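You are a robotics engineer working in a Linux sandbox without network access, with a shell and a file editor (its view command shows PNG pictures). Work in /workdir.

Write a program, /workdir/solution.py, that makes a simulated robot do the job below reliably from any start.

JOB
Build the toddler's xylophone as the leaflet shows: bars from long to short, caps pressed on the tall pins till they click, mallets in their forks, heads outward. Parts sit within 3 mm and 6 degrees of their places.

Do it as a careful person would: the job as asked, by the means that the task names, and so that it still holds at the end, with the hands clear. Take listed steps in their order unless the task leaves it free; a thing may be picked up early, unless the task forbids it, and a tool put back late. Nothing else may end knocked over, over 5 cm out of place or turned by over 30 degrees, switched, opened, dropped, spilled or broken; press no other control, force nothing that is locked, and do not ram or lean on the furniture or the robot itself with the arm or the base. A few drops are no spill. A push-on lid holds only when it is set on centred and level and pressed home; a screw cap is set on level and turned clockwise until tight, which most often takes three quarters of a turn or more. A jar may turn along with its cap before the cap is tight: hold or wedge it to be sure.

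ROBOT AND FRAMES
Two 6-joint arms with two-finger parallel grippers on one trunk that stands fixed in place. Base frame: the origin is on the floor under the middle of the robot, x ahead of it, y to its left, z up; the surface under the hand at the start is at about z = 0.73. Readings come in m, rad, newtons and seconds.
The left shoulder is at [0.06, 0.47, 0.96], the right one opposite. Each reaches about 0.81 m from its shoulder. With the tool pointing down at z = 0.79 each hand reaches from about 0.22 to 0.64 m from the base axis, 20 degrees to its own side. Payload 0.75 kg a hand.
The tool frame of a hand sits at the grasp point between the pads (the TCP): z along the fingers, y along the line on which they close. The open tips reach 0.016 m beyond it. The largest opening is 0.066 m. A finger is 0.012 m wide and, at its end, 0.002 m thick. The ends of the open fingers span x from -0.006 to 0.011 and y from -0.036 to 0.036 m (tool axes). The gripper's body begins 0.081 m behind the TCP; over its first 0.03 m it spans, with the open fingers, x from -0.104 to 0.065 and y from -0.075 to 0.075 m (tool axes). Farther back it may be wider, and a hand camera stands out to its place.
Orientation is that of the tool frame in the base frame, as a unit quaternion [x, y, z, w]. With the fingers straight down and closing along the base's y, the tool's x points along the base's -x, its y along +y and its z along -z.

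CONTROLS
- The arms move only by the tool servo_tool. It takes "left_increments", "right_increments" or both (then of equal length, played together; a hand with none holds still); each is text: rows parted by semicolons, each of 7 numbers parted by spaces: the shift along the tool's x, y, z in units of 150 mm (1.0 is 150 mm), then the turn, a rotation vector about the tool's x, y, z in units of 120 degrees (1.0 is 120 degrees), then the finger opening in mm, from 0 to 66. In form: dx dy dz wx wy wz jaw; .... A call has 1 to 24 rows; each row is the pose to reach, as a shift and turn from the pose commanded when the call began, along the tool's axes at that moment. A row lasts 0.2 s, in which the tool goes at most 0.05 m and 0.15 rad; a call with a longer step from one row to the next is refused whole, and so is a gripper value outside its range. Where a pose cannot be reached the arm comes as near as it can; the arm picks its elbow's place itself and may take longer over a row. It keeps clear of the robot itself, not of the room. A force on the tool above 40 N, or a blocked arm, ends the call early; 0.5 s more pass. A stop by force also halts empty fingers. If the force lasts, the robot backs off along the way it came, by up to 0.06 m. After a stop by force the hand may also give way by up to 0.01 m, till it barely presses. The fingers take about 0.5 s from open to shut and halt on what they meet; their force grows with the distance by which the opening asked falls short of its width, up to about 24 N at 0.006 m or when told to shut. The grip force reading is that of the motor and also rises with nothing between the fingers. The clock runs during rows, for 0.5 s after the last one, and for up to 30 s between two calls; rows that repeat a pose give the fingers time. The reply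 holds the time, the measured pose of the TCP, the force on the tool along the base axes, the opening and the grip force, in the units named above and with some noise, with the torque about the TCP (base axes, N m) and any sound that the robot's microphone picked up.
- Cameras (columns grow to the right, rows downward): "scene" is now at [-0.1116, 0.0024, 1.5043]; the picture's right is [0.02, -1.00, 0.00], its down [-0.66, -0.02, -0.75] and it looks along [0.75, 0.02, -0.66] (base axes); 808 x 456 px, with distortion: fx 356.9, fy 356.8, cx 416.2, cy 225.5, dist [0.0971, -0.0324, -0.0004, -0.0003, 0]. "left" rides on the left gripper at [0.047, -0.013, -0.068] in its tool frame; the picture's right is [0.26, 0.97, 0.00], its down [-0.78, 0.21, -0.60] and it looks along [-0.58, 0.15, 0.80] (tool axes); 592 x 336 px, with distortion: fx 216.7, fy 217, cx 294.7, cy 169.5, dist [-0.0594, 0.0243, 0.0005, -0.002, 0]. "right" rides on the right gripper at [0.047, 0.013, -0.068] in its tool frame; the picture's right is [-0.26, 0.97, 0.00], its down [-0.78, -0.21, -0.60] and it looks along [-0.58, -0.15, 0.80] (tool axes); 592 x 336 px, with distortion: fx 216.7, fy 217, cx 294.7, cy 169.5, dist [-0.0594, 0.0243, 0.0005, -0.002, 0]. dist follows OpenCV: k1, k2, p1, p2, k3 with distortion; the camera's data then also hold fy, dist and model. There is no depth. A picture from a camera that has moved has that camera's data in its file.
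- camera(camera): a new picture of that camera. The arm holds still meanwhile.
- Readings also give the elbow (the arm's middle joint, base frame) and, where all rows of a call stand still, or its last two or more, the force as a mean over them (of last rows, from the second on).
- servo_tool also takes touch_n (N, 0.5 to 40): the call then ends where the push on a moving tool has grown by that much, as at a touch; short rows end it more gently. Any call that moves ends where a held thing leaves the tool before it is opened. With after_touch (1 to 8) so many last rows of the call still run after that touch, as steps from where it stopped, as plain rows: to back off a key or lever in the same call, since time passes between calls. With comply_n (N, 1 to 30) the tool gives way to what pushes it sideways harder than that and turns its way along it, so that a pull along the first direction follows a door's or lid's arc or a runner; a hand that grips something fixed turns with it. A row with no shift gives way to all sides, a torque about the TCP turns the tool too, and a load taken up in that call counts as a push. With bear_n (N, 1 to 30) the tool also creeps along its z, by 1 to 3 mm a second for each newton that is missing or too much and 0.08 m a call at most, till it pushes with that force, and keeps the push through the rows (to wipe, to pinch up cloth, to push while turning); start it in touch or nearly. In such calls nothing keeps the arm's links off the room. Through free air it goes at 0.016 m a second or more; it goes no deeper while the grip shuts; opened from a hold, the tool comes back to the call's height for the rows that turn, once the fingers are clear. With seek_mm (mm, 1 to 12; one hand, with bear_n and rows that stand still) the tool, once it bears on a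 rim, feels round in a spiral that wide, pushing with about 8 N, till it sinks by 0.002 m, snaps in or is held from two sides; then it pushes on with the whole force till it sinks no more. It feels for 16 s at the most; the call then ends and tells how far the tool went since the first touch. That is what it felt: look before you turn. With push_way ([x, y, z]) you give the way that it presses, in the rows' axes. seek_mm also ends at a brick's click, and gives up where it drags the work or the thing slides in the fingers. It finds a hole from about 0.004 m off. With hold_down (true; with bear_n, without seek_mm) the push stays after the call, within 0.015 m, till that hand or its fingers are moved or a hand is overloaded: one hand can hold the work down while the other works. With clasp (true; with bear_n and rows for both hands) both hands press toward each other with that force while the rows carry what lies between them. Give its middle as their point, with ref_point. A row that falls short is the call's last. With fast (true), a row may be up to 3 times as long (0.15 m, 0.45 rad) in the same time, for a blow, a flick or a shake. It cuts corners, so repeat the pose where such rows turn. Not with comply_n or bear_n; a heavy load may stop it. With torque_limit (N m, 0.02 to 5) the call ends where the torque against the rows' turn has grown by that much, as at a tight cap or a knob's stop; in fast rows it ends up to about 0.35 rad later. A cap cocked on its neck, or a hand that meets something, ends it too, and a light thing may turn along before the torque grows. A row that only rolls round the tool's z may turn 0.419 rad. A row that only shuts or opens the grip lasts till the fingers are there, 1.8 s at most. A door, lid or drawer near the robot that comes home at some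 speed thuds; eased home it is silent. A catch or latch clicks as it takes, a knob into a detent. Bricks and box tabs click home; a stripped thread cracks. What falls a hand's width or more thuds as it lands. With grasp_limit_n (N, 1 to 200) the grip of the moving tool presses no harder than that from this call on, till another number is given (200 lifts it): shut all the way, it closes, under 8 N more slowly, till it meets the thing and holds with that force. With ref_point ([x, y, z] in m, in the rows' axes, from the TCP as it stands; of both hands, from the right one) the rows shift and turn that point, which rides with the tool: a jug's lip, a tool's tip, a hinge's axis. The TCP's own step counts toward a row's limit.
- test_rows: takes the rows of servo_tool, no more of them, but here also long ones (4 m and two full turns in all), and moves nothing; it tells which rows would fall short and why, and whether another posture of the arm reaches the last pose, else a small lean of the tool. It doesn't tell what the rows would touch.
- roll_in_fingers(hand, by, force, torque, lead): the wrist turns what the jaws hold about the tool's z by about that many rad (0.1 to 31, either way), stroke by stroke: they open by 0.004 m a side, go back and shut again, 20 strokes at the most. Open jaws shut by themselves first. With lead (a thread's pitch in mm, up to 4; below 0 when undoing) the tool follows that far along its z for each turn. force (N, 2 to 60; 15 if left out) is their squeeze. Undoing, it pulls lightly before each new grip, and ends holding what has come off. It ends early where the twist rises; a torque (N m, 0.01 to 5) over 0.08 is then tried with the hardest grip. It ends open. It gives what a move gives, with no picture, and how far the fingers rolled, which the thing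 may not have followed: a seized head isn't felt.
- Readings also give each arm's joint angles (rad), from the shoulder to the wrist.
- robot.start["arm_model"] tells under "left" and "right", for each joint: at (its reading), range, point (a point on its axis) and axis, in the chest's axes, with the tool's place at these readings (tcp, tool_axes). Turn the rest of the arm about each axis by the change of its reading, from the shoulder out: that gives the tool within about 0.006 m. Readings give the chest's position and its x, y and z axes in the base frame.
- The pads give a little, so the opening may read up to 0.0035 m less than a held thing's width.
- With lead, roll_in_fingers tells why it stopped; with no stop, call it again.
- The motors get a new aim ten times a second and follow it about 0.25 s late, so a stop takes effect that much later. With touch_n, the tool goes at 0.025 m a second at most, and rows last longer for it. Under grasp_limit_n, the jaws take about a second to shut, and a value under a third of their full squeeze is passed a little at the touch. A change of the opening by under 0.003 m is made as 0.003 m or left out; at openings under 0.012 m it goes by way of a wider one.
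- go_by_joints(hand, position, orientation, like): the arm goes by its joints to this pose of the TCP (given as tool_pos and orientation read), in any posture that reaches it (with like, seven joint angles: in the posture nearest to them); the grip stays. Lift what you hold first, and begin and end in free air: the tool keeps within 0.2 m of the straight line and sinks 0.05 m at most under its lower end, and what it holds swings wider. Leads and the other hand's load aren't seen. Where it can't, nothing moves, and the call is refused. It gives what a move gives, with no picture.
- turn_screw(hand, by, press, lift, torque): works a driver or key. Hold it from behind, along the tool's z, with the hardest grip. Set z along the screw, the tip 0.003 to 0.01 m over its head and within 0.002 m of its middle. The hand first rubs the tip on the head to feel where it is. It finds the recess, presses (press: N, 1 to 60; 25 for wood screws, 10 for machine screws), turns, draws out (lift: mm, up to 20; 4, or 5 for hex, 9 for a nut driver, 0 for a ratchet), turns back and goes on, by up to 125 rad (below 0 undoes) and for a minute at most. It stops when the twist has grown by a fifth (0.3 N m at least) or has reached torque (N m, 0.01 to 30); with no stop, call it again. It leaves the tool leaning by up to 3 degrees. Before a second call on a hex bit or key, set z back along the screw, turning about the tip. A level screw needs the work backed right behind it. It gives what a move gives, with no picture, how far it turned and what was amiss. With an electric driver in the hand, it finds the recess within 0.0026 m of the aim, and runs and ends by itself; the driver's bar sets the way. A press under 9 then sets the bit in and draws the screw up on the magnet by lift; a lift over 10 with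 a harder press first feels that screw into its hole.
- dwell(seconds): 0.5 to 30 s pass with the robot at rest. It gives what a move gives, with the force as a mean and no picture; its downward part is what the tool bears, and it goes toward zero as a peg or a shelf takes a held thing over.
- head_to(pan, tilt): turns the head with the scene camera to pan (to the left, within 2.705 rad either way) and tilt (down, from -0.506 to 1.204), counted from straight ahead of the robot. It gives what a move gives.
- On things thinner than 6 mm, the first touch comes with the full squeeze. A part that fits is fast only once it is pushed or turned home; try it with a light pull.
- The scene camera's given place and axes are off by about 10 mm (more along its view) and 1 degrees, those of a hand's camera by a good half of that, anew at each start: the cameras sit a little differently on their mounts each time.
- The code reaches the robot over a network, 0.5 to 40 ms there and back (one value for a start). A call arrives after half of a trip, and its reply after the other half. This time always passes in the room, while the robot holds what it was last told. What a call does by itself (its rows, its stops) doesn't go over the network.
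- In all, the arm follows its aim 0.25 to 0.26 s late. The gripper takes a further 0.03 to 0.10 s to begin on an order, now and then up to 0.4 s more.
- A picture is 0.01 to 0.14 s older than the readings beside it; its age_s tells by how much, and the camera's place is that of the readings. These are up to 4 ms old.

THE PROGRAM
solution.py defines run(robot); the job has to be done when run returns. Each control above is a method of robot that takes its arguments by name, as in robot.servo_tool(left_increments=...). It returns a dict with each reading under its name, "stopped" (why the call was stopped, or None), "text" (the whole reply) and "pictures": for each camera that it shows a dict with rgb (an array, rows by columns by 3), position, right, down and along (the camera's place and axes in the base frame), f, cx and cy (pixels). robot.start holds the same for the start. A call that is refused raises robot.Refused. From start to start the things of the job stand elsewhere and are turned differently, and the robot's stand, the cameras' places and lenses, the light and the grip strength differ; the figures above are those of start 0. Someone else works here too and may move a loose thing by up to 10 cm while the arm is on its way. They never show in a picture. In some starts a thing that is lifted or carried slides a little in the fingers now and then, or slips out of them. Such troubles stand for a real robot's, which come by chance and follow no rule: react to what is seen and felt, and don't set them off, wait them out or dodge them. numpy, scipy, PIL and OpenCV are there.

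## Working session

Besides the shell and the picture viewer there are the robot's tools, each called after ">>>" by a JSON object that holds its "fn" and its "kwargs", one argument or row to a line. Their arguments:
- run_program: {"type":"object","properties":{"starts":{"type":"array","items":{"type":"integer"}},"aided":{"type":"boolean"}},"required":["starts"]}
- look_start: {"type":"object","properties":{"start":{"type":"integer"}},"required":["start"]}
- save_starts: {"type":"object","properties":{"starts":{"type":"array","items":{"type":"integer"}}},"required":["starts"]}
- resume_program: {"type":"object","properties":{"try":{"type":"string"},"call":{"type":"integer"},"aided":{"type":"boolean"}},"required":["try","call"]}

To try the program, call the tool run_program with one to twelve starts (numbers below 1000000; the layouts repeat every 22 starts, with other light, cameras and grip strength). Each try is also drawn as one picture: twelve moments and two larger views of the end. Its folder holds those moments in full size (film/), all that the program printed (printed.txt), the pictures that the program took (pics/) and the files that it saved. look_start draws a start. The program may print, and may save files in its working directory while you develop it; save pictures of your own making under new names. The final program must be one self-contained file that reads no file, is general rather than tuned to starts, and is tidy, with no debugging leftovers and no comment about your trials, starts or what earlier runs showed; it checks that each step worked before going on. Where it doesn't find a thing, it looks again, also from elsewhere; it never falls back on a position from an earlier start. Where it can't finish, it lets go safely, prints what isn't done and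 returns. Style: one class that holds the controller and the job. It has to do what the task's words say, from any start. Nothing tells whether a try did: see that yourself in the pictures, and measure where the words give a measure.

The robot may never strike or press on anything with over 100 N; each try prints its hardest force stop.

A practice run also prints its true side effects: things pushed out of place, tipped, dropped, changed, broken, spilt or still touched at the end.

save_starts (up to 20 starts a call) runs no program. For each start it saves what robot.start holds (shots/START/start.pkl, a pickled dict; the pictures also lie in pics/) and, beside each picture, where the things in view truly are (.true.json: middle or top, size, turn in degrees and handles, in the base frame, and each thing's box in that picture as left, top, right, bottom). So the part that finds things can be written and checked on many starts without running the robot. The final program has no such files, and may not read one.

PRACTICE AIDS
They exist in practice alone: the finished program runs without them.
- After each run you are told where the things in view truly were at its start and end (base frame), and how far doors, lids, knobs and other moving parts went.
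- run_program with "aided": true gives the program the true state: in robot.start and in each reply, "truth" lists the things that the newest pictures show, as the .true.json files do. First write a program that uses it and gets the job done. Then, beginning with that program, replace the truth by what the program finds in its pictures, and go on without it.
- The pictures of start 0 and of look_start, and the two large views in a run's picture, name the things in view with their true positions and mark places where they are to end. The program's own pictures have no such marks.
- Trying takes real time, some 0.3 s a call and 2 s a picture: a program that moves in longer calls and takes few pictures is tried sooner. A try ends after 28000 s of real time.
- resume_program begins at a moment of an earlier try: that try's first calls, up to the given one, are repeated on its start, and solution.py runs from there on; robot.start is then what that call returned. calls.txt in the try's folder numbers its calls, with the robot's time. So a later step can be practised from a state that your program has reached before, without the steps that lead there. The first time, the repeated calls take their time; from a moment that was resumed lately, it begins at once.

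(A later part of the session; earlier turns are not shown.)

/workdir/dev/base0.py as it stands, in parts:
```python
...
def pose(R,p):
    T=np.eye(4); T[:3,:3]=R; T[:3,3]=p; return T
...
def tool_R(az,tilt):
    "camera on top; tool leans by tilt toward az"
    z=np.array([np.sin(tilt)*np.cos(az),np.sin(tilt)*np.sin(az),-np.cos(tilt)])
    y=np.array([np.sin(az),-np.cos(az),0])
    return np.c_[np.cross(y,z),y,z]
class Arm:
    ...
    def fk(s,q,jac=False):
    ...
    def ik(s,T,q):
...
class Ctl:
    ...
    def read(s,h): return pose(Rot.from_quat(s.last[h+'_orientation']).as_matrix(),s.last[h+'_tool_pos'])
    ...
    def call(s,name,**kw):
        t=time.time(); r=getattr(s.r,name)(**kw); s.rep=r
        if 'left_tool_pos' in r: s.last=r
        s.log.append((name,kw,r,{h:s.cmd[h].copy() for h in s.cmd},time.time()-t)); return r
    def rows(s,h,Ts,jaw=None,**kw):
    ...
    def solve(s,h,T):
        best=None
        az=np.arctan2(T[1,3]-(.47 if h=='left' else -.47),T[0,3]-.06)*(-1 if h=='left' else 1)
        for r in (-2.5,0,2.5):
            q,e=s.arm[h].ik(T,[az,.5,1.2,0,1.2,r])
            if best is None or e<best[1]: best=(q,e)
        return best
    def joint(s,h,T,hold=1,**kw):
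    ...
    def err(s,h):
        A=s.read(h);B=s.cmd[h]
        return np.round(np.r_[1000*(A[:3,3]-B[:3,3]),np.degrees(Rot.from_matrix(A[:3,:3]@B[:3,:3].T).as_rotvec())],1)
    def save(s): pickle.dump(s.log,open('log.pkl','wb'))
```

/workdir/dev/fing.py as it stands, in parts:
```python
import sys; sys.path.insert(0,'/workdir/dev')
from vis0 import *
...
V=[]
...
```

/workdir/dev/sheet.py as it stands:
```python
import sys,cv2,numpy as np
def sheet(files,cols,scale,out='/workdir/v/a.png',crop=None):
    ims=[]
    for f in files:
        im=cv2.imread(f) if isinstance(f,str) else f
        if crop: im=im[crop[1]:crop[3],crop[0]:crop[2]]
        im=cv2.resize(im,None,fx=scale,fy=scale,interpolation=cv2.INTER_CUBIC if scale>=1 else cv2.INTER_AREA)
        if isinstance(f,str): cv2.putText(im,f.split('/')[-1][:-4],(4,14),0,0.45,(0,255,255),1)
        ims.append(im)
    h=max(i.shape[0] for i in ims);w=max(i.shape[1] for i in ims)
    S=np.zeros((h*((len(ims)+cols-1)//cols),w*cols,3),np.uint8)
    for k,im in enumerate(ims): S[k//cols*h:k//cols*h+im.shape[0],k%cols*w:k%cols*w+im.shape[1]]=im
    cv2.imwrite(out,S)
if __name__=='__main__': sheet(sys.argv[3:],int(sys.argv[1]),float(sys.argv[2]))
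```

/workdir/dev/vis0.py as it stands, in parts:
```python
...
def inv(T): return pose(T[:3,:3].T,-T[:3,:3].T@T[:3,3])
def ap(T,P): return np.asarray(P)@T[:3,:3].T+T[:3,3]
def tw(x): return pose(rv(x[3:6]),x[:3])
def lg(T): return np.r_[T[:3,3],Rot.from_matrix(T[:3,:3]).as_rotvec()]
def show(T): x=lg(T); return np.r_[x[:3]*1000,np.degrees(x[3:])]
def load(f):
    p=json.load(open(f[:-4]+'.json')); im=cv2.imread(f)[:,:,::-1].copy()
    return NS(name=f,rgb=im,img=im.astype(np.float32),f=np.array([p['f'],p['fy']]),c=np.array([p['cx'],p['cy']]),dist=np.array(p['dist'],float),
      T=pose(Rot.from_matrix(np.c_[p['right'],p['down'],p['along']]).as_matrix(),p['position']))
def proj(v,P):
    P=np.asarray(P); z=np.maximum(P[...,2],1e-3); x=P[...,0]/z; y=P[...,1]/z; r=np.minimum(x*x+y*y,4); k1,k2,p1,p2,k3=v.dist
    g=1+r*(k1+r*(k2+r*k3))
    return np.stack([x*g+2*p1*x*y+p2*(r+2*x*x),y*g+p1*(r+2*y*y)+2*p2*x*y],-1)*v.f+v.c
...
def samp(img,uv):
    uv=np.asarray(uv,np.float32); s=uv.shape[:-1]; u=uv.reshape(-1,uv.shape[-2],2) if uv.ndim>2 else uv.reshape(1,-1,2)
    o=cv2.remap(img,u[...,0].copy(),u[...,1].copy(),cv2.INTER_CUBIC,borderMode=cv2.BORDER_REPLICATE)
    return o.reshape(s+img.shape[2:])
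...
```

View /workdir/v/a.png

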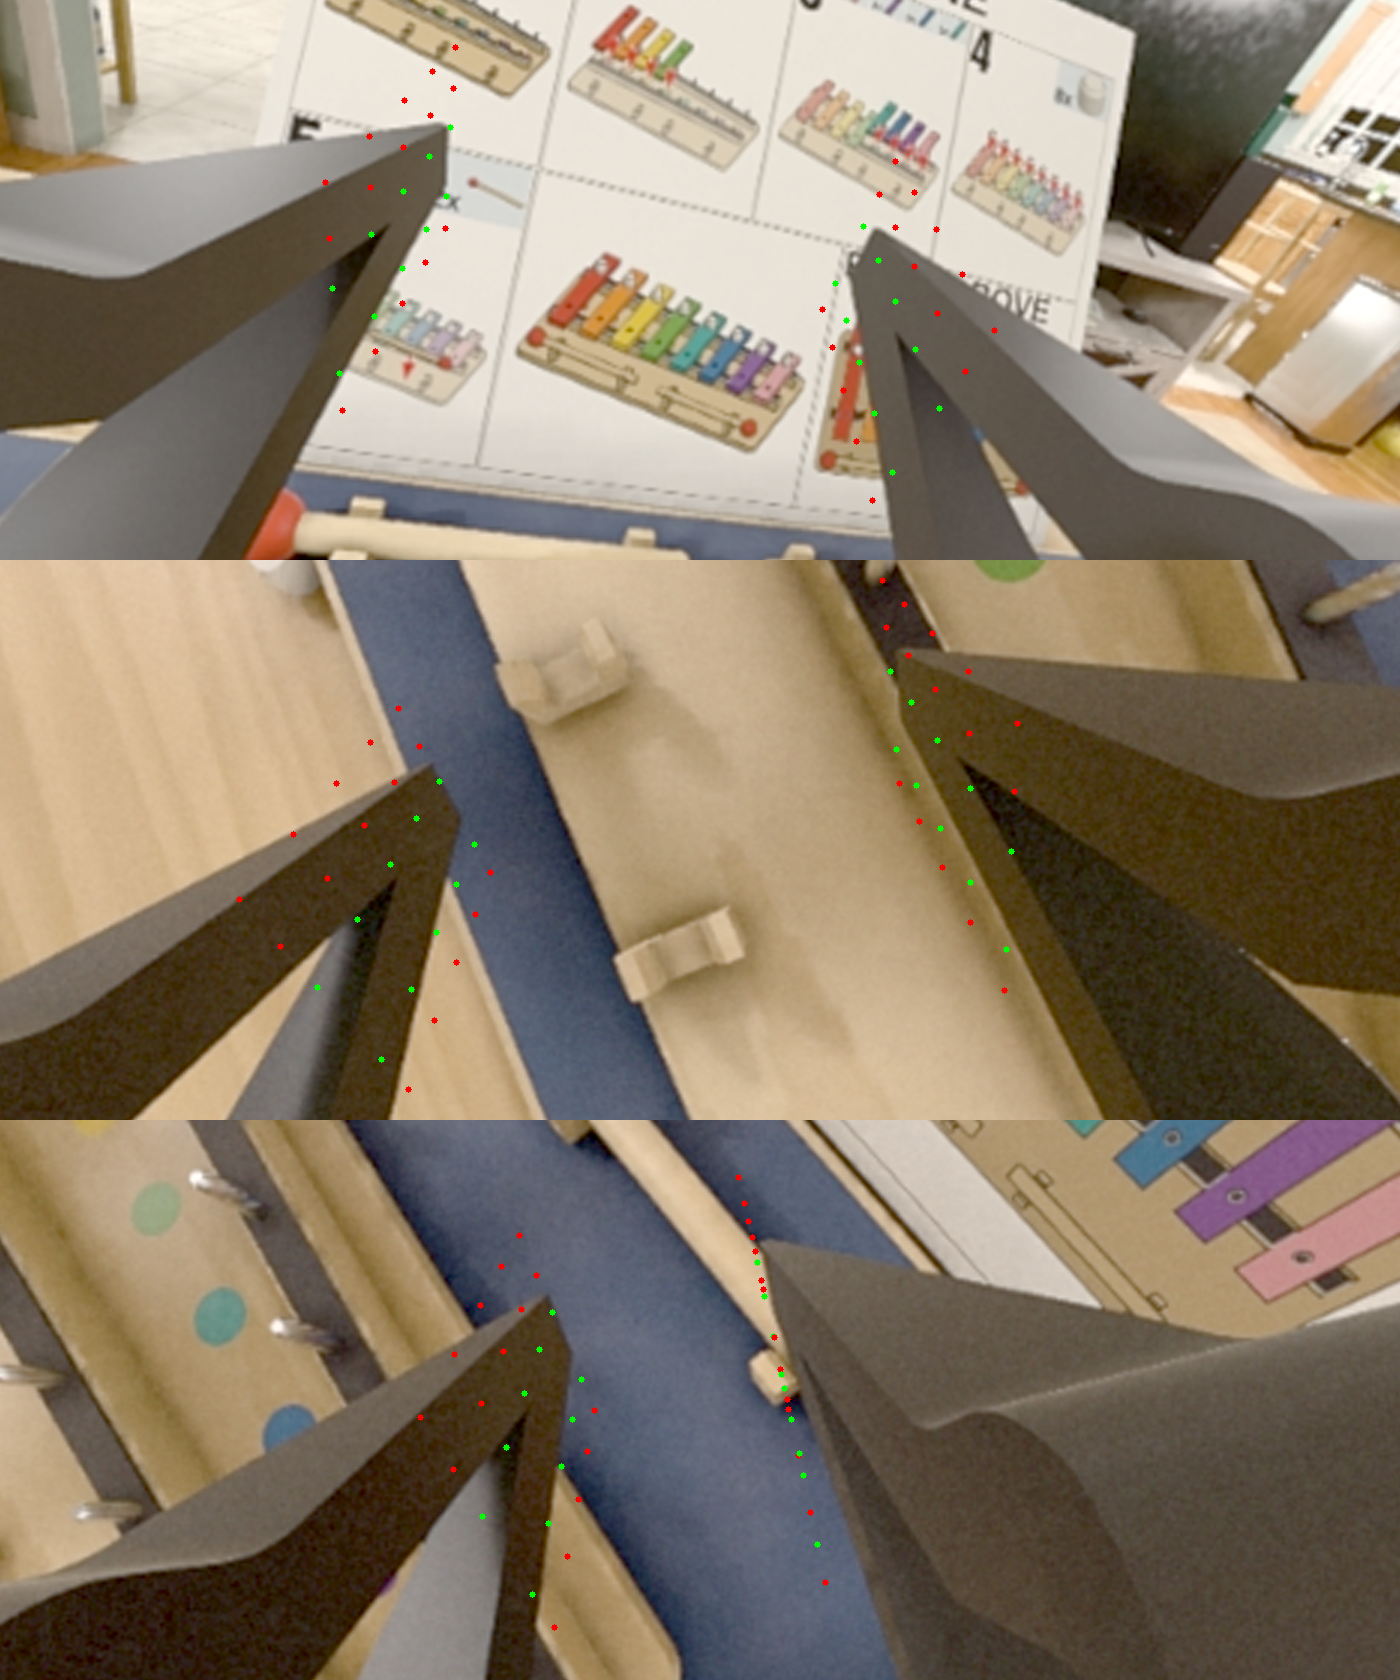

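```bash
cd /workdir; cat > dev/fing2.py <<'EOF'
import sys; sys.path.insert(0,'/workdir/dev')
from fing import *
NOM={'left':tw(np.r_[.0474,-.013,-.0677,np.radians([-31.15,-23.96,72.41])]),'right':tw(np.r_[.0474,.013,-.0677,np.radians([-25.7,-33.38,100.81])])}
w0=dict(zt=.016,xt=.006,xb=-.004,y0=.0005,yo0=.0015,xt1=.021,yi1=.001,xb1=-.007,yb1=.001,xo1=.021,yo1=.017)
def lines(w,jaw,cam):
    out=[]
    for s in(1,-1):
        f=lambda x,y,z:np.array([x,s*(jaw/2+y),z])
        t=f(w['xt'],w['y0'],w['zt']);b=f(w['xb'],w['y0'],w['zt'])
        out+=[(f(w['xt'],w['yo0'],w['zt']),f(w['xo1'],w['yo1'],-.016),-s,20,0)]
        if s*cam[1]<jaw/2-.002: out+=[(b,f(w['xb1'],w['yb1'],-.03),s,24,1),(t,b,s,6,2)]
        elif s*cam[1]>jaw/2+.004: out+=[(t,f(w['xt1'],w['yi1'],-.016),s,20,3)]
    P=[];D=[];G=[]
    for a,b,s,n,g in out:
        t=np.linspace(.2,.8,n) if g==2 else np.linspace(.06,.95 if g==1 else .8,n); P.append(a+(b-a)*t[:,None]); D.append(np.tile(s*(b-a)/np.linalg.norm(b-a),(n,1))); G+=[g]*n
    return np.vstack(P),np.vstack(D),np.array(G)
def normals(v,M,P,D):
    Ti=inv(M);u=proj(v,ap(Ti,P)); t=proj(v,ap(Ti,P+D*1e-4))-u; t/=np.linalg.norm(t,axis=1)[:,None]; return u,t,np.c_[-t[:,1],t[:,0]]
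def meas(v,M,w,R):
    P,D,G=lines(w,v.jaw,M[:3,3]); u,t,n=normals(v,M,P,D)
    s=np.arange(-R-2,R+2.01,.25); pr=np.mean([samp(v.g,u[:,None]+n[:,None]*s[None,:,None]+t[:,None]*d) for d in(-1,0,1)],0)
    g=ndimage.gaussian_filter1d(pr[:,4:]-pr[:,:-4],1.5,axis=1); ss=s[2:-2]
    j=np.argmax((g*np.exp(-.5*(ss/(1.5*R))**2))[:,6:-6],1)+6; i=np.arange(len(P)); a,b,c=g[i,j-1],g[i,j],g[i,j+1]
    off=ss[j]+.25*np.clip(.5*(a-c)/(a-2*b+c-1e-9),-1,1); ok=(b>8)&(b>=a)&(b>=c)&(u[:,1]<330)
    return np.where(ok)[0],(u+n*off[:,None])[ok],n[ok]
keys=sorted({v.key for v in V}); M={}
for v in V: v.g=v.img.max(-1)
def coarse(v,w):
    g=cv2.GaussianBlur(np.log(v.g+15),(0,0),2); gx=np.dstack([cv2.Sobel(g,cv2.CV_32F,1,0),cv2.Sobel(g,cv2.CV_32F,0,1)])
    M0=NOM[v.key[1]]; P,D,G=lines(w,v.jaw,M0[:3,3]); u,t,n=normals(v,M0,P,D)
    d=np.stack(np.meshgrid(*[np.arange(-.012,.0121,.001)]*3),-1).reshape(-1,3)
    U=proj(v,ap(inv(M0),P)[None]-d[:,None]); sc=np.sqrt(np.clip((samp(gx,U)*n).sum(-1),0,1)).mean(1)
    return M0@tw(np.r_[d[np.argmax(sc)],0,0,0])
w=dict(w0)
for v in V[:44]: M[v.key]=coarse(v,w)
names=[n for n in w if n not in('zt',)]
for R in(8,6,4,3,2,2):
    for v in V: v.cam=M[v.key][:3,3].copy(); v.obs=meas(v,M[v.key],w,R)
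    def one(v,ww,y): return ((proj(v,ap(inv(M[v.key]@tw(y)),lines(ww,v.jaw,v.cam)[0][v.obs[0]]))-v.obs[1])*v.obs[2]).sum(1)/.3
    nw=len(names);N=nw+6*len(keys)
    for k in range(3):
        H=np.zeros((N,N));b=np.zeros(N);rs=[]
        for v in V:
            z=np.zeros(6); r=one(v,w,z); rs.append(r*.3); i=nw+6*keys.index(v.key); idx=np.r_[np.arange(nw),np.arange(i,i+6)]
            J=np.array([(one(v,{**w,n:w[n]+1e-6},z)-r)/1e-6 for n in names]+[(one(v,w,1e-6*e)-r)/1e-6 for e in np.eye(6)]).T
            ww=1/(1+(r*.3/(R/4))**2); H[np.ix_(idx,idx)]+=J.T@(J*ww[:,None]); b[idx]+=J.T@(ww*r)
        for j,kk in enumerate(keys):
            i=nw+6*j; p=1/np.r_[[.004]*3,[.006]*3]**2; H[i:i+6,i:i+6]+=np.diag(p); b[i:i+6]+=p*lg(inv(NOM[kk[1]])@M[kk])
        for j,n in enumerate(names): H[j,j]+=1/.005**2; b[j]+=(w[n]-w0[n])/.005**2
        x=-np.linalg.solve(H,b)
        for j,n in enumerate(names): w[n]+=x[j]
        for j,kk in enumerate(keys): M[kk]=M[kk]@tw(x[nw+6*j:nw+6*j+6])
    print(R,np.median(abs(np.concatenate(rs))),{k:round(float(a)*1000,2) for k,a in w.items()})
E=np.array([show(inv(NOM[k[1]])@M[k]) for k in keys]); print(E[:12]); print(E.mean(0),E.std(0),abs(E).max(0))
print([ (len(r),round(float(np.mean(abs(r)<.7)),2)) for r in rs])
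pickle.dump((w,M,NOM),open('dev/fing.pkl','wb'))
EOF
time python3 dev/fing2.py
```

```text
left [ 47.61 -12.99 -67.91 -31.15 -23.96  72.41] [1.01 1.09 0.14 0.05 0.07 0.07]
right [ 47.31  12.78 -67.44 -25.7  -33.38 100.81] [0.73 0.81 0.25 0.06 0.09 0.06]
[0.0499, 0.04, 0.0299, 0.0239, 0.0161, 0.008, 0.0]
8 0.4133929413914358 {'zt': 16.0, 'xt': 9.11, 'xb': -1.03, 'y0': -0.06, 'yo0': 2.51, 'xt1': 18.18, 'yi1': 2.12, 'xb1': -14.71, 'yb1': 3.63, 'xo1': 16.29, 'yo1': 14.27}
6 0.12689985889967215 {'zt': 16.0, 'xt': 8.79, 'xb': -0.78, 'y0': -0.09, 'yo0': 2.67, 'xt1': 19.52, 'yi1': 2.64, 'xb1': -16.56, 'yb1': 4.22, 'xo1': 15.94, 'yo1': 14.92}
4 0.10406220110361668 {'zt': 16.0, 'xt': 8.99, 'xb': -0.72, 'y0': -0.14, 'yo0': 2.22, 'xt1': 19.18, 'yi1': 2.52, 'xb1': -16.89, 'yb1': 4.34, 'xo1': 15.75, 'yo1': 15.3}
3 0.09583526515275212 {'zt': 16.0, 'xt': 9.07, 'xb': -0.72, 'y0': -0.16, 'yo0': 2.0, 'xt1': 19.05, 'yi1': 2.51, 'xb1': -17.12, 'yb1': 4.4, 'xo1': 15.58, 'yo1': 15.6}
2 0.08533851714528266 {'zt': 16.0, 'xt': 9.14, 'xb': -0.7, 'y0': -0.17, 'yo0': 1.82, 'xt1': 19.02, 'yi1': 2.53, 'xb1': -17.28, 'yb1': 4.46, 'xo1': 15.51, 'yo1': 15.76}
2 0.08598837285067283 {'zt': 16.0, 'xt': 9.13, 'xb': -0.71, 'y0': -0.17, 'yo0': 1.84, 'xt1': 19.03, 'yi1': 2.53, 'xb1': -17.27, 'yb1': 4.45, 'xo1': 15.54, 'yo1': 15.68}
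[[ 4.59 -0.47 -6.09  0.24  0.11  0.03]
 [ 2.21  1.42  3.42  0.07 -0.11 -0.56]
 [ 0.55  1.02  4.27 -0.4  -0.12 -0.22]
 [ 2.29  5.38  3.56  0.77  0.29  0.46]
 [-2.87 -0.09  2.89  0.06  0.03 -0.12]
 [-1.04 -4.45 -6.39  0.15 -0.38 -0.41]
 [-3.5  -0.97  2.94 -0.17  0.04  0.  ]
 [-4.25 -1.75  4.6  -0.3  -0.92  0.29]
 [-1.02  6.96 -5.52  0.42 -1.05  1.3 ]
 [-0.55 -4.02  5.67 -0.34 -0.    0.14]
 [ 1.74  2.02  4.92 -0.07  0.54 -0.17]
 [ 1.44 -4.09  1.44 -0.17  0.17  0.14]]
[ 0.35 -0.4   0.36 -0.02  0.06  0.01] [2.96 3.56 5.06 0.26 0.46 0.43] [ 8.21  7.49 14.78  0.77  1.42  1.3 ]
[(91, 0.99), (88, 0.97), (81, 0.98), (77, 0.97), (97, 1.0), (89, 0.94), (97, 1.0), (75, 0.89), (46, 0.78), (89, 1.0), (93, 1.0), (86, 0.99), (43, 0.84), (91, 0.99), (90, 0.99), (84, 0.96), (97, 0.98), (95, 1.0), (87, 0.99), (94, 0.98), (92, 0.99), (90, 0.99), (93, 1.0), (88, 0.99), (93, 0.99), (88, 1.0), (95, 0.96), (84, 0.94), (93, 0.98), (92, 1.0), (91, 1.0), (91, 0.99), (97, 1.0), (87, 0.99), (91, 0.99), (81, 0.94), (96, 1.0), (70, 1.0), (77, 1.0), (77, 0.95), (93, 1.0), (79, 0.99), (93, 0.99), (88, 0.99), (66, 0.94), (60, 0.98), (31, 1.0), (34, 1.0), (55, 0.96), (48, 0.94), (14, 0.71), (83, 0.94), (91, 0.99), (92, 0.99), (70, 1.0)]
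real	0m12.625s
user	0m11.910s
sys	0m1.208s
```

```bash
cd /workdir; cat > dev/e3.py <<'EOF'
def run(robot):
    c=Ctl(robot); np.set_printoptions(linewidth=200,suppress=True,precision=1)
    try:
        D=np.radians
        h='right'
        for az,t,p in [(40,35,[.335,-.37,.86]),(40,35,[.335,-.37,.78]),(80,50,[.335,-.39,.79]),(-60,45,[.335,-.35,.79]),(-60,35,[.335,-.35,.9])]:
            c.joint(h,pose(tool_R(D(az),D(t)),p)); c.call('camera',camera=h)
        c.joint(h,pose(tool_R(D(0),D(38)),[.53,-.08,.90]))
        T0=pose(tool_R(D(0),D(38)),[.53,-.08,.83]); c.joint(h,T0)
        a=c.arm[h]; q0,_=a.ik(c.cmd[h],c.q(h))
        def rep(tag): 
            q=a.ik(c.read(h),c.q(h))[0]; print(tag,1000*(q-q0),c.err(h))
        for k in range(6): c.rows(h,[T0]*2); rep('A')
        for k in list(range(1,11))+list(range(9,-1,-1)): c.rows(h,[a.fk(q0+np.eye(6)[4]*.002*k)]*2); rep('B%3d'%(2*k))
        for k in list(range(2,12)): c.rows(h,[a.fk(q0+np.eye(6)[0]*.0015*k)]*2); rep('C%5.1f'%(1.5*k))
        for k in range(1,11): c.rows(h,[pose(np.eye(3),[0,0,-.002*k])@T0]*2); rep('D')
        up=lambda z:pose(np.eye(3),[0,0,z])@T0
        for k in range(5):
            c.rows(h,[up(.03)]*2+[up(z) for z in np.linspace(.027,0,10)]+[T0]); rep('E')
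        d=np.array([.008,.015,.009,.006,.006,.006])
        for k in range(5):
            c.rows(h,[up(.03)]*2+[T0]+[a.fk(q0+d*s*(-1)**i) for i,s in enumerate(np.linspace(2,.6,14))]+[T0]); rep('F')
    finally: c.save()
EOF
cat dev/base0.py dev/e3.py > solution.py
```

```text
(no output)
```

>>> {"fn": "run_program", "kwargs": {
  "starts": [11]
}}

```text
start 11: the program crashed; ended at 78 s after 65 calls; force stops 0; side effects: none; picture: runs/006_start11/film.png
truly, at the start (base frame, m): xylophone frame middle [0.521, 0.015, 0.766], turned -90.0 degrees; red tone bar middle [0.595, -0.276, 0.744], turned -88.0 degrees; orange tone bar middle [0.595, 0.25, 0.744], turned -93.0 degrees; yellow tone bar middle [0.563, 0.448, 0.744], turned -90.0 degrees; green tone bar middle [0.593, -0.44, 0.744], turned -89.0 degrees; teal tone bar middle [0.595, -0.22, 0.744], turned -88.0 degrees; blue tone bar middle [0.595, 0.362, 0.744], turned -93.0 degrees; purple tone bar middle [0.451, -0.383, 0.744], turned 45.0 degrees; pink tone bar middle [0.595, 0.306, 0.744], turned -91.0 degrees; xylophone mallet middle [0.676, 0.113, 0.755], turned 90.0 degrees; xylophone mallet middle [0.676, -0.083, 0.755], turned -90.0 degrees; pin cap middle [0.444, 0.334, 0.746], turned 162.0 degrees; pin cap middle [0.338, -0.369, 0.738], turned 114.0 degrees; pin cap middle [0.471, 0.403, 0.746], turned 8.0 degrees; pin cap middle [0.562, -0.392, 0.746], turned -19.0 degrees; pin cap middle [0.468, 0.285, 0.746], turned 81.0 degrees
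truly, at the end (base frame, m): xylophone frame middle [0.521, 0.015, 0.766], turned -90.0 degrees; red tone bar middle [0.595, -0.276, 0.744], turned -88.0 degrees; orange tone bar middle [0.595, 0.25, 0.744], turned -93.0 degrees; yellow tone bar middle [0.563, 0.448, 0.744], turned -90.0 degrees; teal tone bar middle [0.595, -0.22, 0.744], turned -88.0 degrees; blue tone bar middle [0.595, 0.362, 0.744], turned -93.0 degrees; purple tone bar middle [0.451, -0.383, 0.744], turned 45.0 degrees; pink tone bar middle [0.595, 0.306, 0.744], turned -91.0 degrees; xylophone mallet middle [0.676, 0.113, 0.755], turned 90.0 degrees; xylophone mallet middle [0.676, -0.083, 0.755], turned -90.0 degrees; pin cap middle [0.444, 0.334, 0.746], turned 162.0 degrees; pin cap middle [0.338, -0.369, 0.738], turned 114.0 degrees; pin cap middle [0.471, 0.403, 0.746], turned 8.0 degrees; pin cap middle [0.562, -0.392, 0.746], turned -19.0 degrees; pin cap middle [0.468, 0.285, 0.746], turned 81.0 degrees; pin cap middle [0.426, -0.287, 0.746], turned 97.0 degrees
 -0.7 -0.1 -0.7]
C  9.0 [ 0.5  8.3 -6.4 -3.3  9.   2.3] [ 3.8 -5.2 -2.8 -0.5  0.1 -0.8]
C 10.5 [ 1.   7.3 -4.1 -3.4  5.9  2.1] [ 4.  -5.5 -2.9 -0.4  0.1 -0.8]
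C 12.0 [ 2.7  6.8 -3.9 -3.3  6.5  1.4] [ 3.9 -5.5 -2.7 -0.5  0.1 -0.7]
C 13.5 [ 5.2  8.8 -6.3 -7.6  8.7 -2.6] [ 4.2 -5.3 -2.8 -0.8 -0.1 -0.5]
C 15.0 [ 7.3  9.4 -7.7 -7.5 10.6 -1.4] [ 4.1 -5.1 -2.7 -0.8 -0.1 -0.5]
C 16.5 [ 7.9  8.2 -5.  -7.7  7.4 -1.3] [ 4.2 -5.4 -2.8 -0.8 -0.1 -0.5]
D [ 3.   7.9 -3.8 -6.2  0.7 -2.6] [-0.5  1.1 -1.  -0.5 -0.1  0.4]
D [ 3.1  9.1 -6.1 -6.4  4.1 -1.7] [-0.3  0.9  1.  -0.6 -0.1  0.3]
D [ 3.1 11.  -5.7 -8.7  4.2  0.4] [-0.3  0.5  1.9 -0.7 -0.1  0.2]
D [  2.6  16.3  -2.8 -14.5  -2.    8. ] [-0.3  0.1  0.4 -0.7 -0.1  0.2]
D [  1.8  19.4  -3.4 -12.8  -3.1   9.2] [-0.3 -0.2  0.6 -0.7  0.1  0.1]
D [  2.4  24.6  -5.3 -18.9  -5.7  15.7] [ 0.1  0.3  0.7 -0.7 -0.1  0.1]
D [  2.   26.9  -2.6 -21.7  -9.5  19.8] [-0.1 -0.1  0.7 -0.7 -0.   0.1]
D [  2.6  31.   -3.3 -25.3 -11.8  24.5] [-0.1  0.2  0.8 -0.7 -0.1  0.1]
D [  1.9  34.8  -4.3 -23.6 -13.6  23.9] [-0.1  0.1  0.8 -0.7  0.1  0.1]
D [  2.6  40.7  -3.9 -29.8 -14.   30.7] [-0.4 -0.4 -0.4 -0.9  0.1  0.1]
E [  1.8   2.3 -17.5   2.5  13.5 -12.5] [ 1.7  2.   4.1 -0.3 -0.3  0.1]
E [ 1.3 -1.  -9.3 -0.9  9.5 -8.2] [ 1.1  0.9  3.6 -0.3 -0.3  0.1]
E [  1.7   1.6 -13.7   1.5  15.2 -11.8] [ 1.1  0.8  3.2 -0.5 -0.2  0.1]
E [  0.9   0.  -10.5  -0.6   9.4  -8.8] [ 1.4  0.9  3.4 -0.3 -0.3  0.1]
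E [  1.1   1.7 -12.    0.4  13.5 -10.7] [ 1.2  0.4  2.7 -0.5 -0.2  0.1]
Traceback (most recent call last):
  File "solution.py", line 104, in run
    c.rows(h,[up(.03)]*2+[T0]+[a.fk(q0+d*s*(-1)**i) for i,s in enumerate(np.linspace(2,.6,14))]+[T0]); rep('F')
    ~~~~~~^^^^^^^^^^^^^^^^^^^^^^^^^^^^^^^^^^^^^^^^^^^^^^^^^^^^^^^^^^^^^^^^^^^^^^^^^^^^^^^^^^^^^^^^^^^
  File "solution.py", line 56, in rows
    r=s.call('servo_tool',**{h+'_increments':'; '.join(out)},**kw)
  File "solution.py", line 45, in call
    t=time.time(); r=getattr(s.r,name)(**kw); s.rep=r
                     ~~~~~~~~~~~~~~~~~^^^^^^
Refused: row 5 steps farther than a row can; nothing moved
```

```bash
cd /workdir; head -38 runs/006_start11/printed.txt; python3 - <<'EOF'
import sys,glob; sys.path.insert(0,'dev')
from sheet import *
sheet(sorted(glob.glob('runs/006_start11/pics/*right.png'))[1:],3,2,crop=(150,40,450,280))
EOF
```

```text
A [-3.7 -0.3 -8.5 -7.7  6.  -7.2] [ 3.7 -1.3  3.6 -0.4 -0.5  0.1]
A [-3.7 -0.5 -7.5 -8.3  5.4 -6.3] [ 3.6 -1.4  3.4 -0.4 -0.5  0.1]
A [-4.  -0.5 -6.2 -8.8  3.7 -7.5] [ 3.6 -1.5  3.1 -0.4 -0.5  0.2]
A [-4.  -0.7 -5.3 -9.4  3.1 -6.6] [ 3.5 -1.6  2.9 -0.4 -0.5  0.2]
A [ -3.4  -0.1  -5.6 -10.4   5.2  -6. ] [ 3.3 -1.7  2.7 -0.5 -0.5  0.2]
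A [-4.   0.  -6.  -7.5  5.4 -8.8] [ 3.3 -1.9  2.5 -0.5 -0.4  0.2]
B  2 [ -3.4   1.7  -5.1 -10.1   5.8  -5.8] [ 3.1 -1.7  1.5 -0.6 -0.5  0.2]
B  4 [ -4.    1.4  -3.7 -10.1   2.8  -5.2] [ 3.3 -1.3  1.3 -0.4 -0.5  0.3]
B  6 [-4.5  5.  -4.4 -4.9 16.1 -4.3] [ 2.2 -3.7 -1.4 -0.8 -0.  -0.3]
B  8 [-4.4  5.5 -3.3 -5.9 15.  -2.9] [ 2.2 -3.5 -1.9 -0.7 -0.  -0.2]
B 10 [-4.5  5.7 -4.3 -5.5 15.5 -3.5] [ 2.4 -3.  -1.7 -0.6 -0.1 -0.1]
B 12 [-4.5  5.9 -4.2 -5.6 15.3 -3.3] [ 2.5 -2.6 -1.7 -0.5 -0.1 -0.1]
B 14 [-3.9  6.3 -4.3 -6.  15.4 -2.4] [ 2.4 -2.  -1.9 -0.4 -0.1 -0. ]
B 16 [-3.6  6.5 -4.6 -6.4 24.1 -2.7] [ 2.1 -3.1 -2.  -0.7 -0.  -0.2]
B 18 [-3.6  6.5 -4.6 -6.4 24.1 -2.7] [ 2.2 -2.7 -2.  -0.7 -0.1 -0.1]
B 20 [-4.   6.9 -6.  -3.1 25.  -5.9] [ 2.2 -2.3 -2.  -0.6  0.  -0.1]
B 18 [-3.9  6.7 -5.5 -3.2 25.  -5.5] [ 2.1 -2.7 -2.1 -0.7  0.  -0.1]
B 16 [-3.9  6.9 -5.5 -3.4 24.8 -5.3] [ 2.  -3.1 -2.2 -0.7  0.1 -0.2]
B 14 [-4.1  6.1 -3.6 -4.1 23.8 -4.5] [ 1.8 -3.8 -2.4 -0.8  0.1 -0.3]
B 12 [-4.   6.3 -4.1 -4.  24.1 -4.6] [ 1.7 -4.1 -2.4 -0.9  0.1 -0.3]
B 10 [-3.4  8.  -8.  -7.3 14.1 -3.3] [ 2.8 -1.7 -1.6 -0.5 -0.2  0. ]
B  8 [-3.3  8.  -7.6 -7.6 13.8 -2.8] [ 2.6 -2.1 -1.8 -0.6 -0.2 -0.1]
B  6 [-3.3  8.2 -7.5 -7.8 13.7 -2.6] [ 2.5 -2.4 -1.9 -0.7 -0.2 -0.1]
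B  4 [-3.6  7.7 -5.4 -9.5 14.2 -1.4] [ 2.4 -3.5 -2.3 -0.9 -0.1 -0.2]
B  2 [-3.3  7.8 -5.7 -9.7 15.1  0.8] [ 2.2 -3.9 -2.3 -1.  -0.1 -0.4]
B  0 [-3.2  6.8 -3.8 -3.2  6.  -0.2] [ 1.5 -2.6 -2.7 -0.5  0.1 -0.3]
C  3.0 [-3.1  7.1 -4.3 -3.1  6.3 -0.3] [ 2.7 -3.9 -2.7 -0.5  0.1 -0.5]
C  4.5 [-2.9  7.  -3.9 -3.4  6.   0.3] [ 3.2 -4.6 -2.8 -0.5  0.1 -0.6]
C  6.0 [-1.8  8.2 -6.4 -0.1  8.2 -1.8] [ 3.2 -4.6 -3.  -0.5  0.2 -0.6]
C  7.5 [ 0.3  8.6 -6.5 -7.4  9.4  2.7] [ 3.7 -4.8 -2.6 -0.7 -0.1 -0.7]
C  9.0 [ 0.5  8.3 -6.4 -3.3  9.   2.3] [ 3.8 -5.2 -2.8 -0.5  0.1 -0.8]
C 10.5 [ 1.   7.3 -4.1 -3.4  5.9  2.1] [ 4.  -5.5 -2.9 -0.4  0.1 -0.8]
C 12.0 [ 2.7  6.8 -3.9 -3.3  6.5  1.4] [ 3.9 -5.5 -2.7 -0.5  0.1 -0.7]
C 13.5 [ 5.2  8.8 -6.3 -7.6  8.7 -2.6] [ 4.2 -5.3 -2.8 -0.8 -0.1 -0.5]
C 15.0 [ 7.3  9.4 -7.7 -7.5 10.6 -1.4] [ 4.1 -5.1 -2.7 -0.8 -0.1 -0.5]
C 16.5 [ 7.9  8.2 -5.  -7.7  7.4 -1.3] [ 4.2 -5.4 -2.8 -0.8 -0.1 -0.5]
D [ 3.   7.9 -3.8 -6.2  0.7 -2.6] [-0.5  1.1 -1.  -0.5 -0.1  0.4]
D [ 3.1  9.1 -6.1 -6.4  4.1 -1.7] [-0.3  0.9  1.  -0.6 -0.1  0.3]
```

View /workdir/v/a.png

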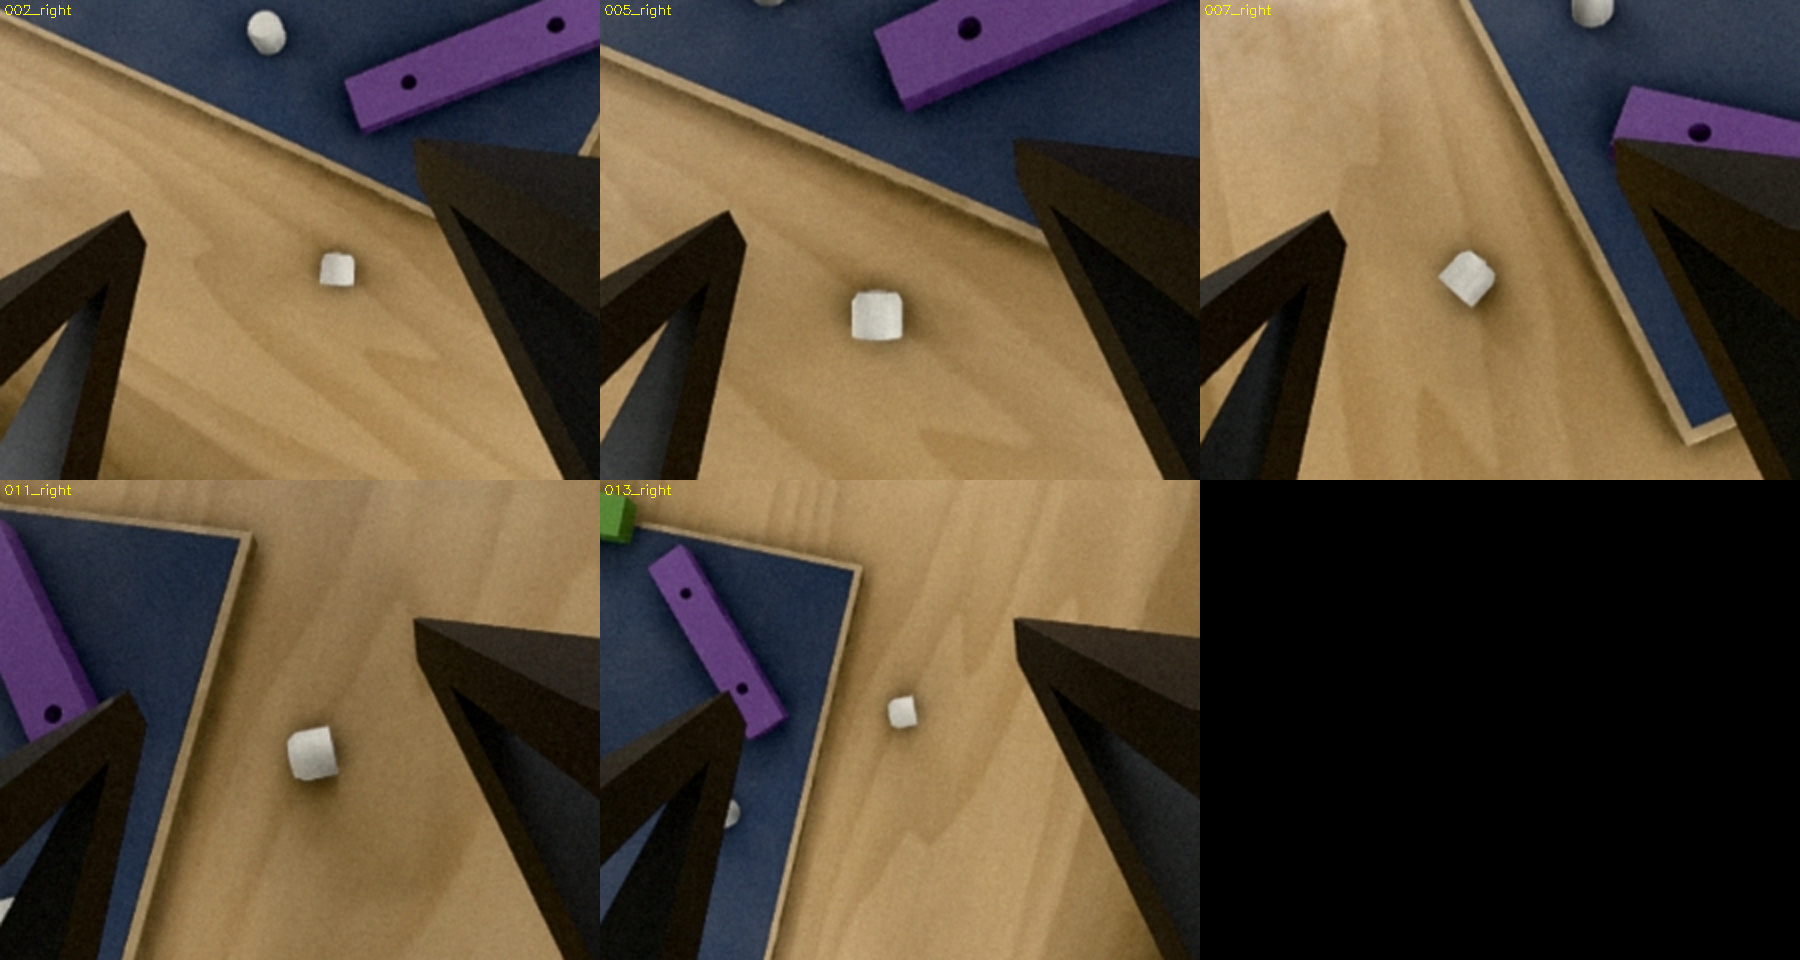

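```bash
cd /workdir; cat > dev/a9.py <<'EOF'
import sys; sys.path.insert(0,'/workdir/dev')
from vis0 import *
from base0 import Arm
for run,s,h in(('005_start0',0,'left'),('006_start11',11,'right')):
    st=pickle.load(open(f'shots/{s}/start.pkl','rb')); a=Arm(st['arm_model'][h],np.array([0,0,.96])); X=[];Y=[]
    for nm,kw,r,cmd,t in pickle.load(open(f'runs/{run}/log.pkl','rb')):
        if nm=='servo_tool' and h+'_increments' in kw:
            q=np.array(r[h+'_joint angles'])[[0,1,3,4,5,6]]; qc,e=a.ik(cmd[h],q)
            if e>1e-3 or abs(qc-q).max()>.03: continue
            X.append(qc-q); Y.append(a.fk(q,True)[1].T@np.r_[r[h+'_contact_force'],r[h+'_torque']])
    X=np.array(X);Y=np.array(Y)
    print(h,[ (np.polyfit(X[:,j],Y[:,j],1).round(2),np.corrcoef(X[:,j],Y[:,j])[0,1].round(2)) for j in range(6)])
names='red orange yellow green teal blue purple pink'.split()
out={n:[] for n in names+['wood','cap']}
for i in range(22):
    for c in('scene','left','right'):
        im=cv2.imread(f'shots/{i}/pics/000_{c}.png')[:,:,::-1].astype(float); T=json.load(open(f'shots/{i}/pics/000_{c}.true.json'))['things']
        fr=[t for t in T if 'frame' in t['name']]
        if not fr: continue
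        b=fr[0]['box']; p=im[b[1]:b[3],b[0]:b[2]].reshape(-1,3); p=p[(p[:,0]>p[:,2]*1.15)&(p[:,0]>np.percentile(p[:,0],85)*.75)&(p[:,0]>70)]
        if len(p)<300: continue
        wood=np.median(p,0); out['wood'].append(np.r_[wood,wood/wood[1]])
        ref=np.array([185,150,100.]); imn=im*ref/wood
        hsv=cv2.cvtColor((imn/255).astype(np.float32),cv2.COLOR_RGB2HSV)
        for t in T:
            n=t['name'].split()[0]; b=t['box']; q=hsv[b[1]:b[3]+1,b[0]:b[2]+1].reshape(-1,3)
            if n in names:
                h0=dict(zip(names,[4,27,47,95,170,210,280,345]))[n]; dh=(q[:,0]-h0+180)%360-180
                k=(abs(dh)<(16 if n in('red','orange','yellow','pink') else 35))&(q[:,1]>dict(red=.4,orange=.62,yellow=.62).get(n,.22))&(q[:,2]>(.38 if n=='blue' else .25))
                if k.sum()>60:
                    k&=q[:,2]>np.percentile(q[k,2],40); out[n].append([h0+np.median(dh[k]),*np.median(q[k,1:],0)])
            elif n=='pin' and len(q)>30:
                p=imn[b[1]:b[3]+1,b[0]:b[2]+1].reshape(-1,3); p=np.median(p[p[:,2]>=np.percentile(p[:,2],80)],0)
                if p[2]>120: out['cap'].append(np.r_[p,p/p[1]])
for n,a in out.items(): print(n,len(a),*np.percentile(a,[0,5,50,95,100],axis=0).T)
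EOF
python3 dev/a9.py
```

```text
left [(array([ 4.66, -0.04]), np.float64(0.07)), (array([-13.92,  -0.07]), np.float64(-0.39)), (array([-69.12,  -0.11]), np.float64(-0.67)), (array([-11.81,  -0.1 ]), np.float64(-0.32)), (array([-50.82,   0.01]), np.float64(-0.44)), (array([-3.94, -0.  ]), np.float64(-0.67))]
right [(array([-8.15, -0.11]), np.float64(-0.11)), (array([-37.51,  -0.46]), np.float64(-0.38)), (array([-66.59,   0.4 ]), np.float64(-0.64)), (array([ 3.37, -0.05]), np.float64(0.13)), (array([-10.32,   0.03]), np.float64(-0.22)), (array([-2.35,  0.01]), np.float64(-0.46))]Traceback (most recent call last):
  File "/workdir/dev/a9.py", line 26, in <module>
    n=t['name'].split()[0]; b=t['box']; q=hsv[b[1]:b[3]+1,b[0]:b[2]+1].reshape(-1,3)
                              ~^^^^^^^
KeyError: 'box'
```

```bash
cd /workdir; sed -i "s/^        for t in T:$/        for t in [t for t in T if 'box' in t]:/; s/if 'frame' in t\['name'\]\]/if 'frame' in t['name'] and 'box' in t]/" dev/a9.py; python3 dev/a9.py | tail -10; python3 - <<'EOF'
import sys,glob; sys.path.insert(0,'dev')
from sheet import *
sheet([f'shots/{i}/pics/000_{c}.png' for i,c in [(4,'left'),(6,'left'),(8,'right'),(9,'right'),(11,'left'),(13,'right'),(14,'left'),(16,'right'),(17,'left'),(20,'right'),(21,'left'),(3,'left')]],3,.9)
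EOF
```

```text
left [(array([ 4.66, -0.04]), np.float64(0.07)), (array([-13.92,  -0.07]), np.float64(-0.39)), (array([-69.12,  -0.11]), np.float64(-0.67)), (array([-11.81,  -0.1 ]), np.float64(-0.32)), (array([-50.82,   0.01]), np.float64(-0.44)), (array([-3.94, -0.  ]), np.float64(-0.67))]
right [(array([-8.15, -0.11]), np.float64(-0.11)), (array([-37.51,  -0.46]), np.float64(-0.38)), (array([-66.59,   0.4 ]), np.float64(-0.64)), (array([ 3.37, -0.05]), np.float64(0.13)), (array([-10.32,   0.03]), np.float64(-0.22)), (array([-2.35,  0.01]), np.float64(-0.46))]Traceback (most recent call last):
  File "/workdir/dev/a9.py", line 20, in <module>
    b=fr[0]['box']; p=im[b[1]:b[3],b[0]:b[2]].reshape(-1,3); p=p[(p[:,0]>p[:,2]*1.15)&(p[:,0]>np.percentile(p[:,0],85)*.75)&(p[:,0]>70)]
                                                                                              ~~~~~~~~~~~~~^^^^^^^^^^^
    return _quantile_unchecked(
        a, q, axis, out, overwrite_input, method, keepdims, weights)
    return _ureduce(a,
                    func=_quantile_ureduce_func,
    ...<5 lines>...
                    overwrite_input=overwrite_input,
                    method=method)
    r = func(a, **kwargs)
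    result = _quantile(arr,
                       quantiles=q,
    ...<2 lines>...
                       out=out,
                       weights=wgt)
    slices_having_nans = np.isnan(arr[-1, ...])
                                  ~~~^^^^^^^^^
IndexError: index -1 is out of bounds for axis 0 with size 0
```

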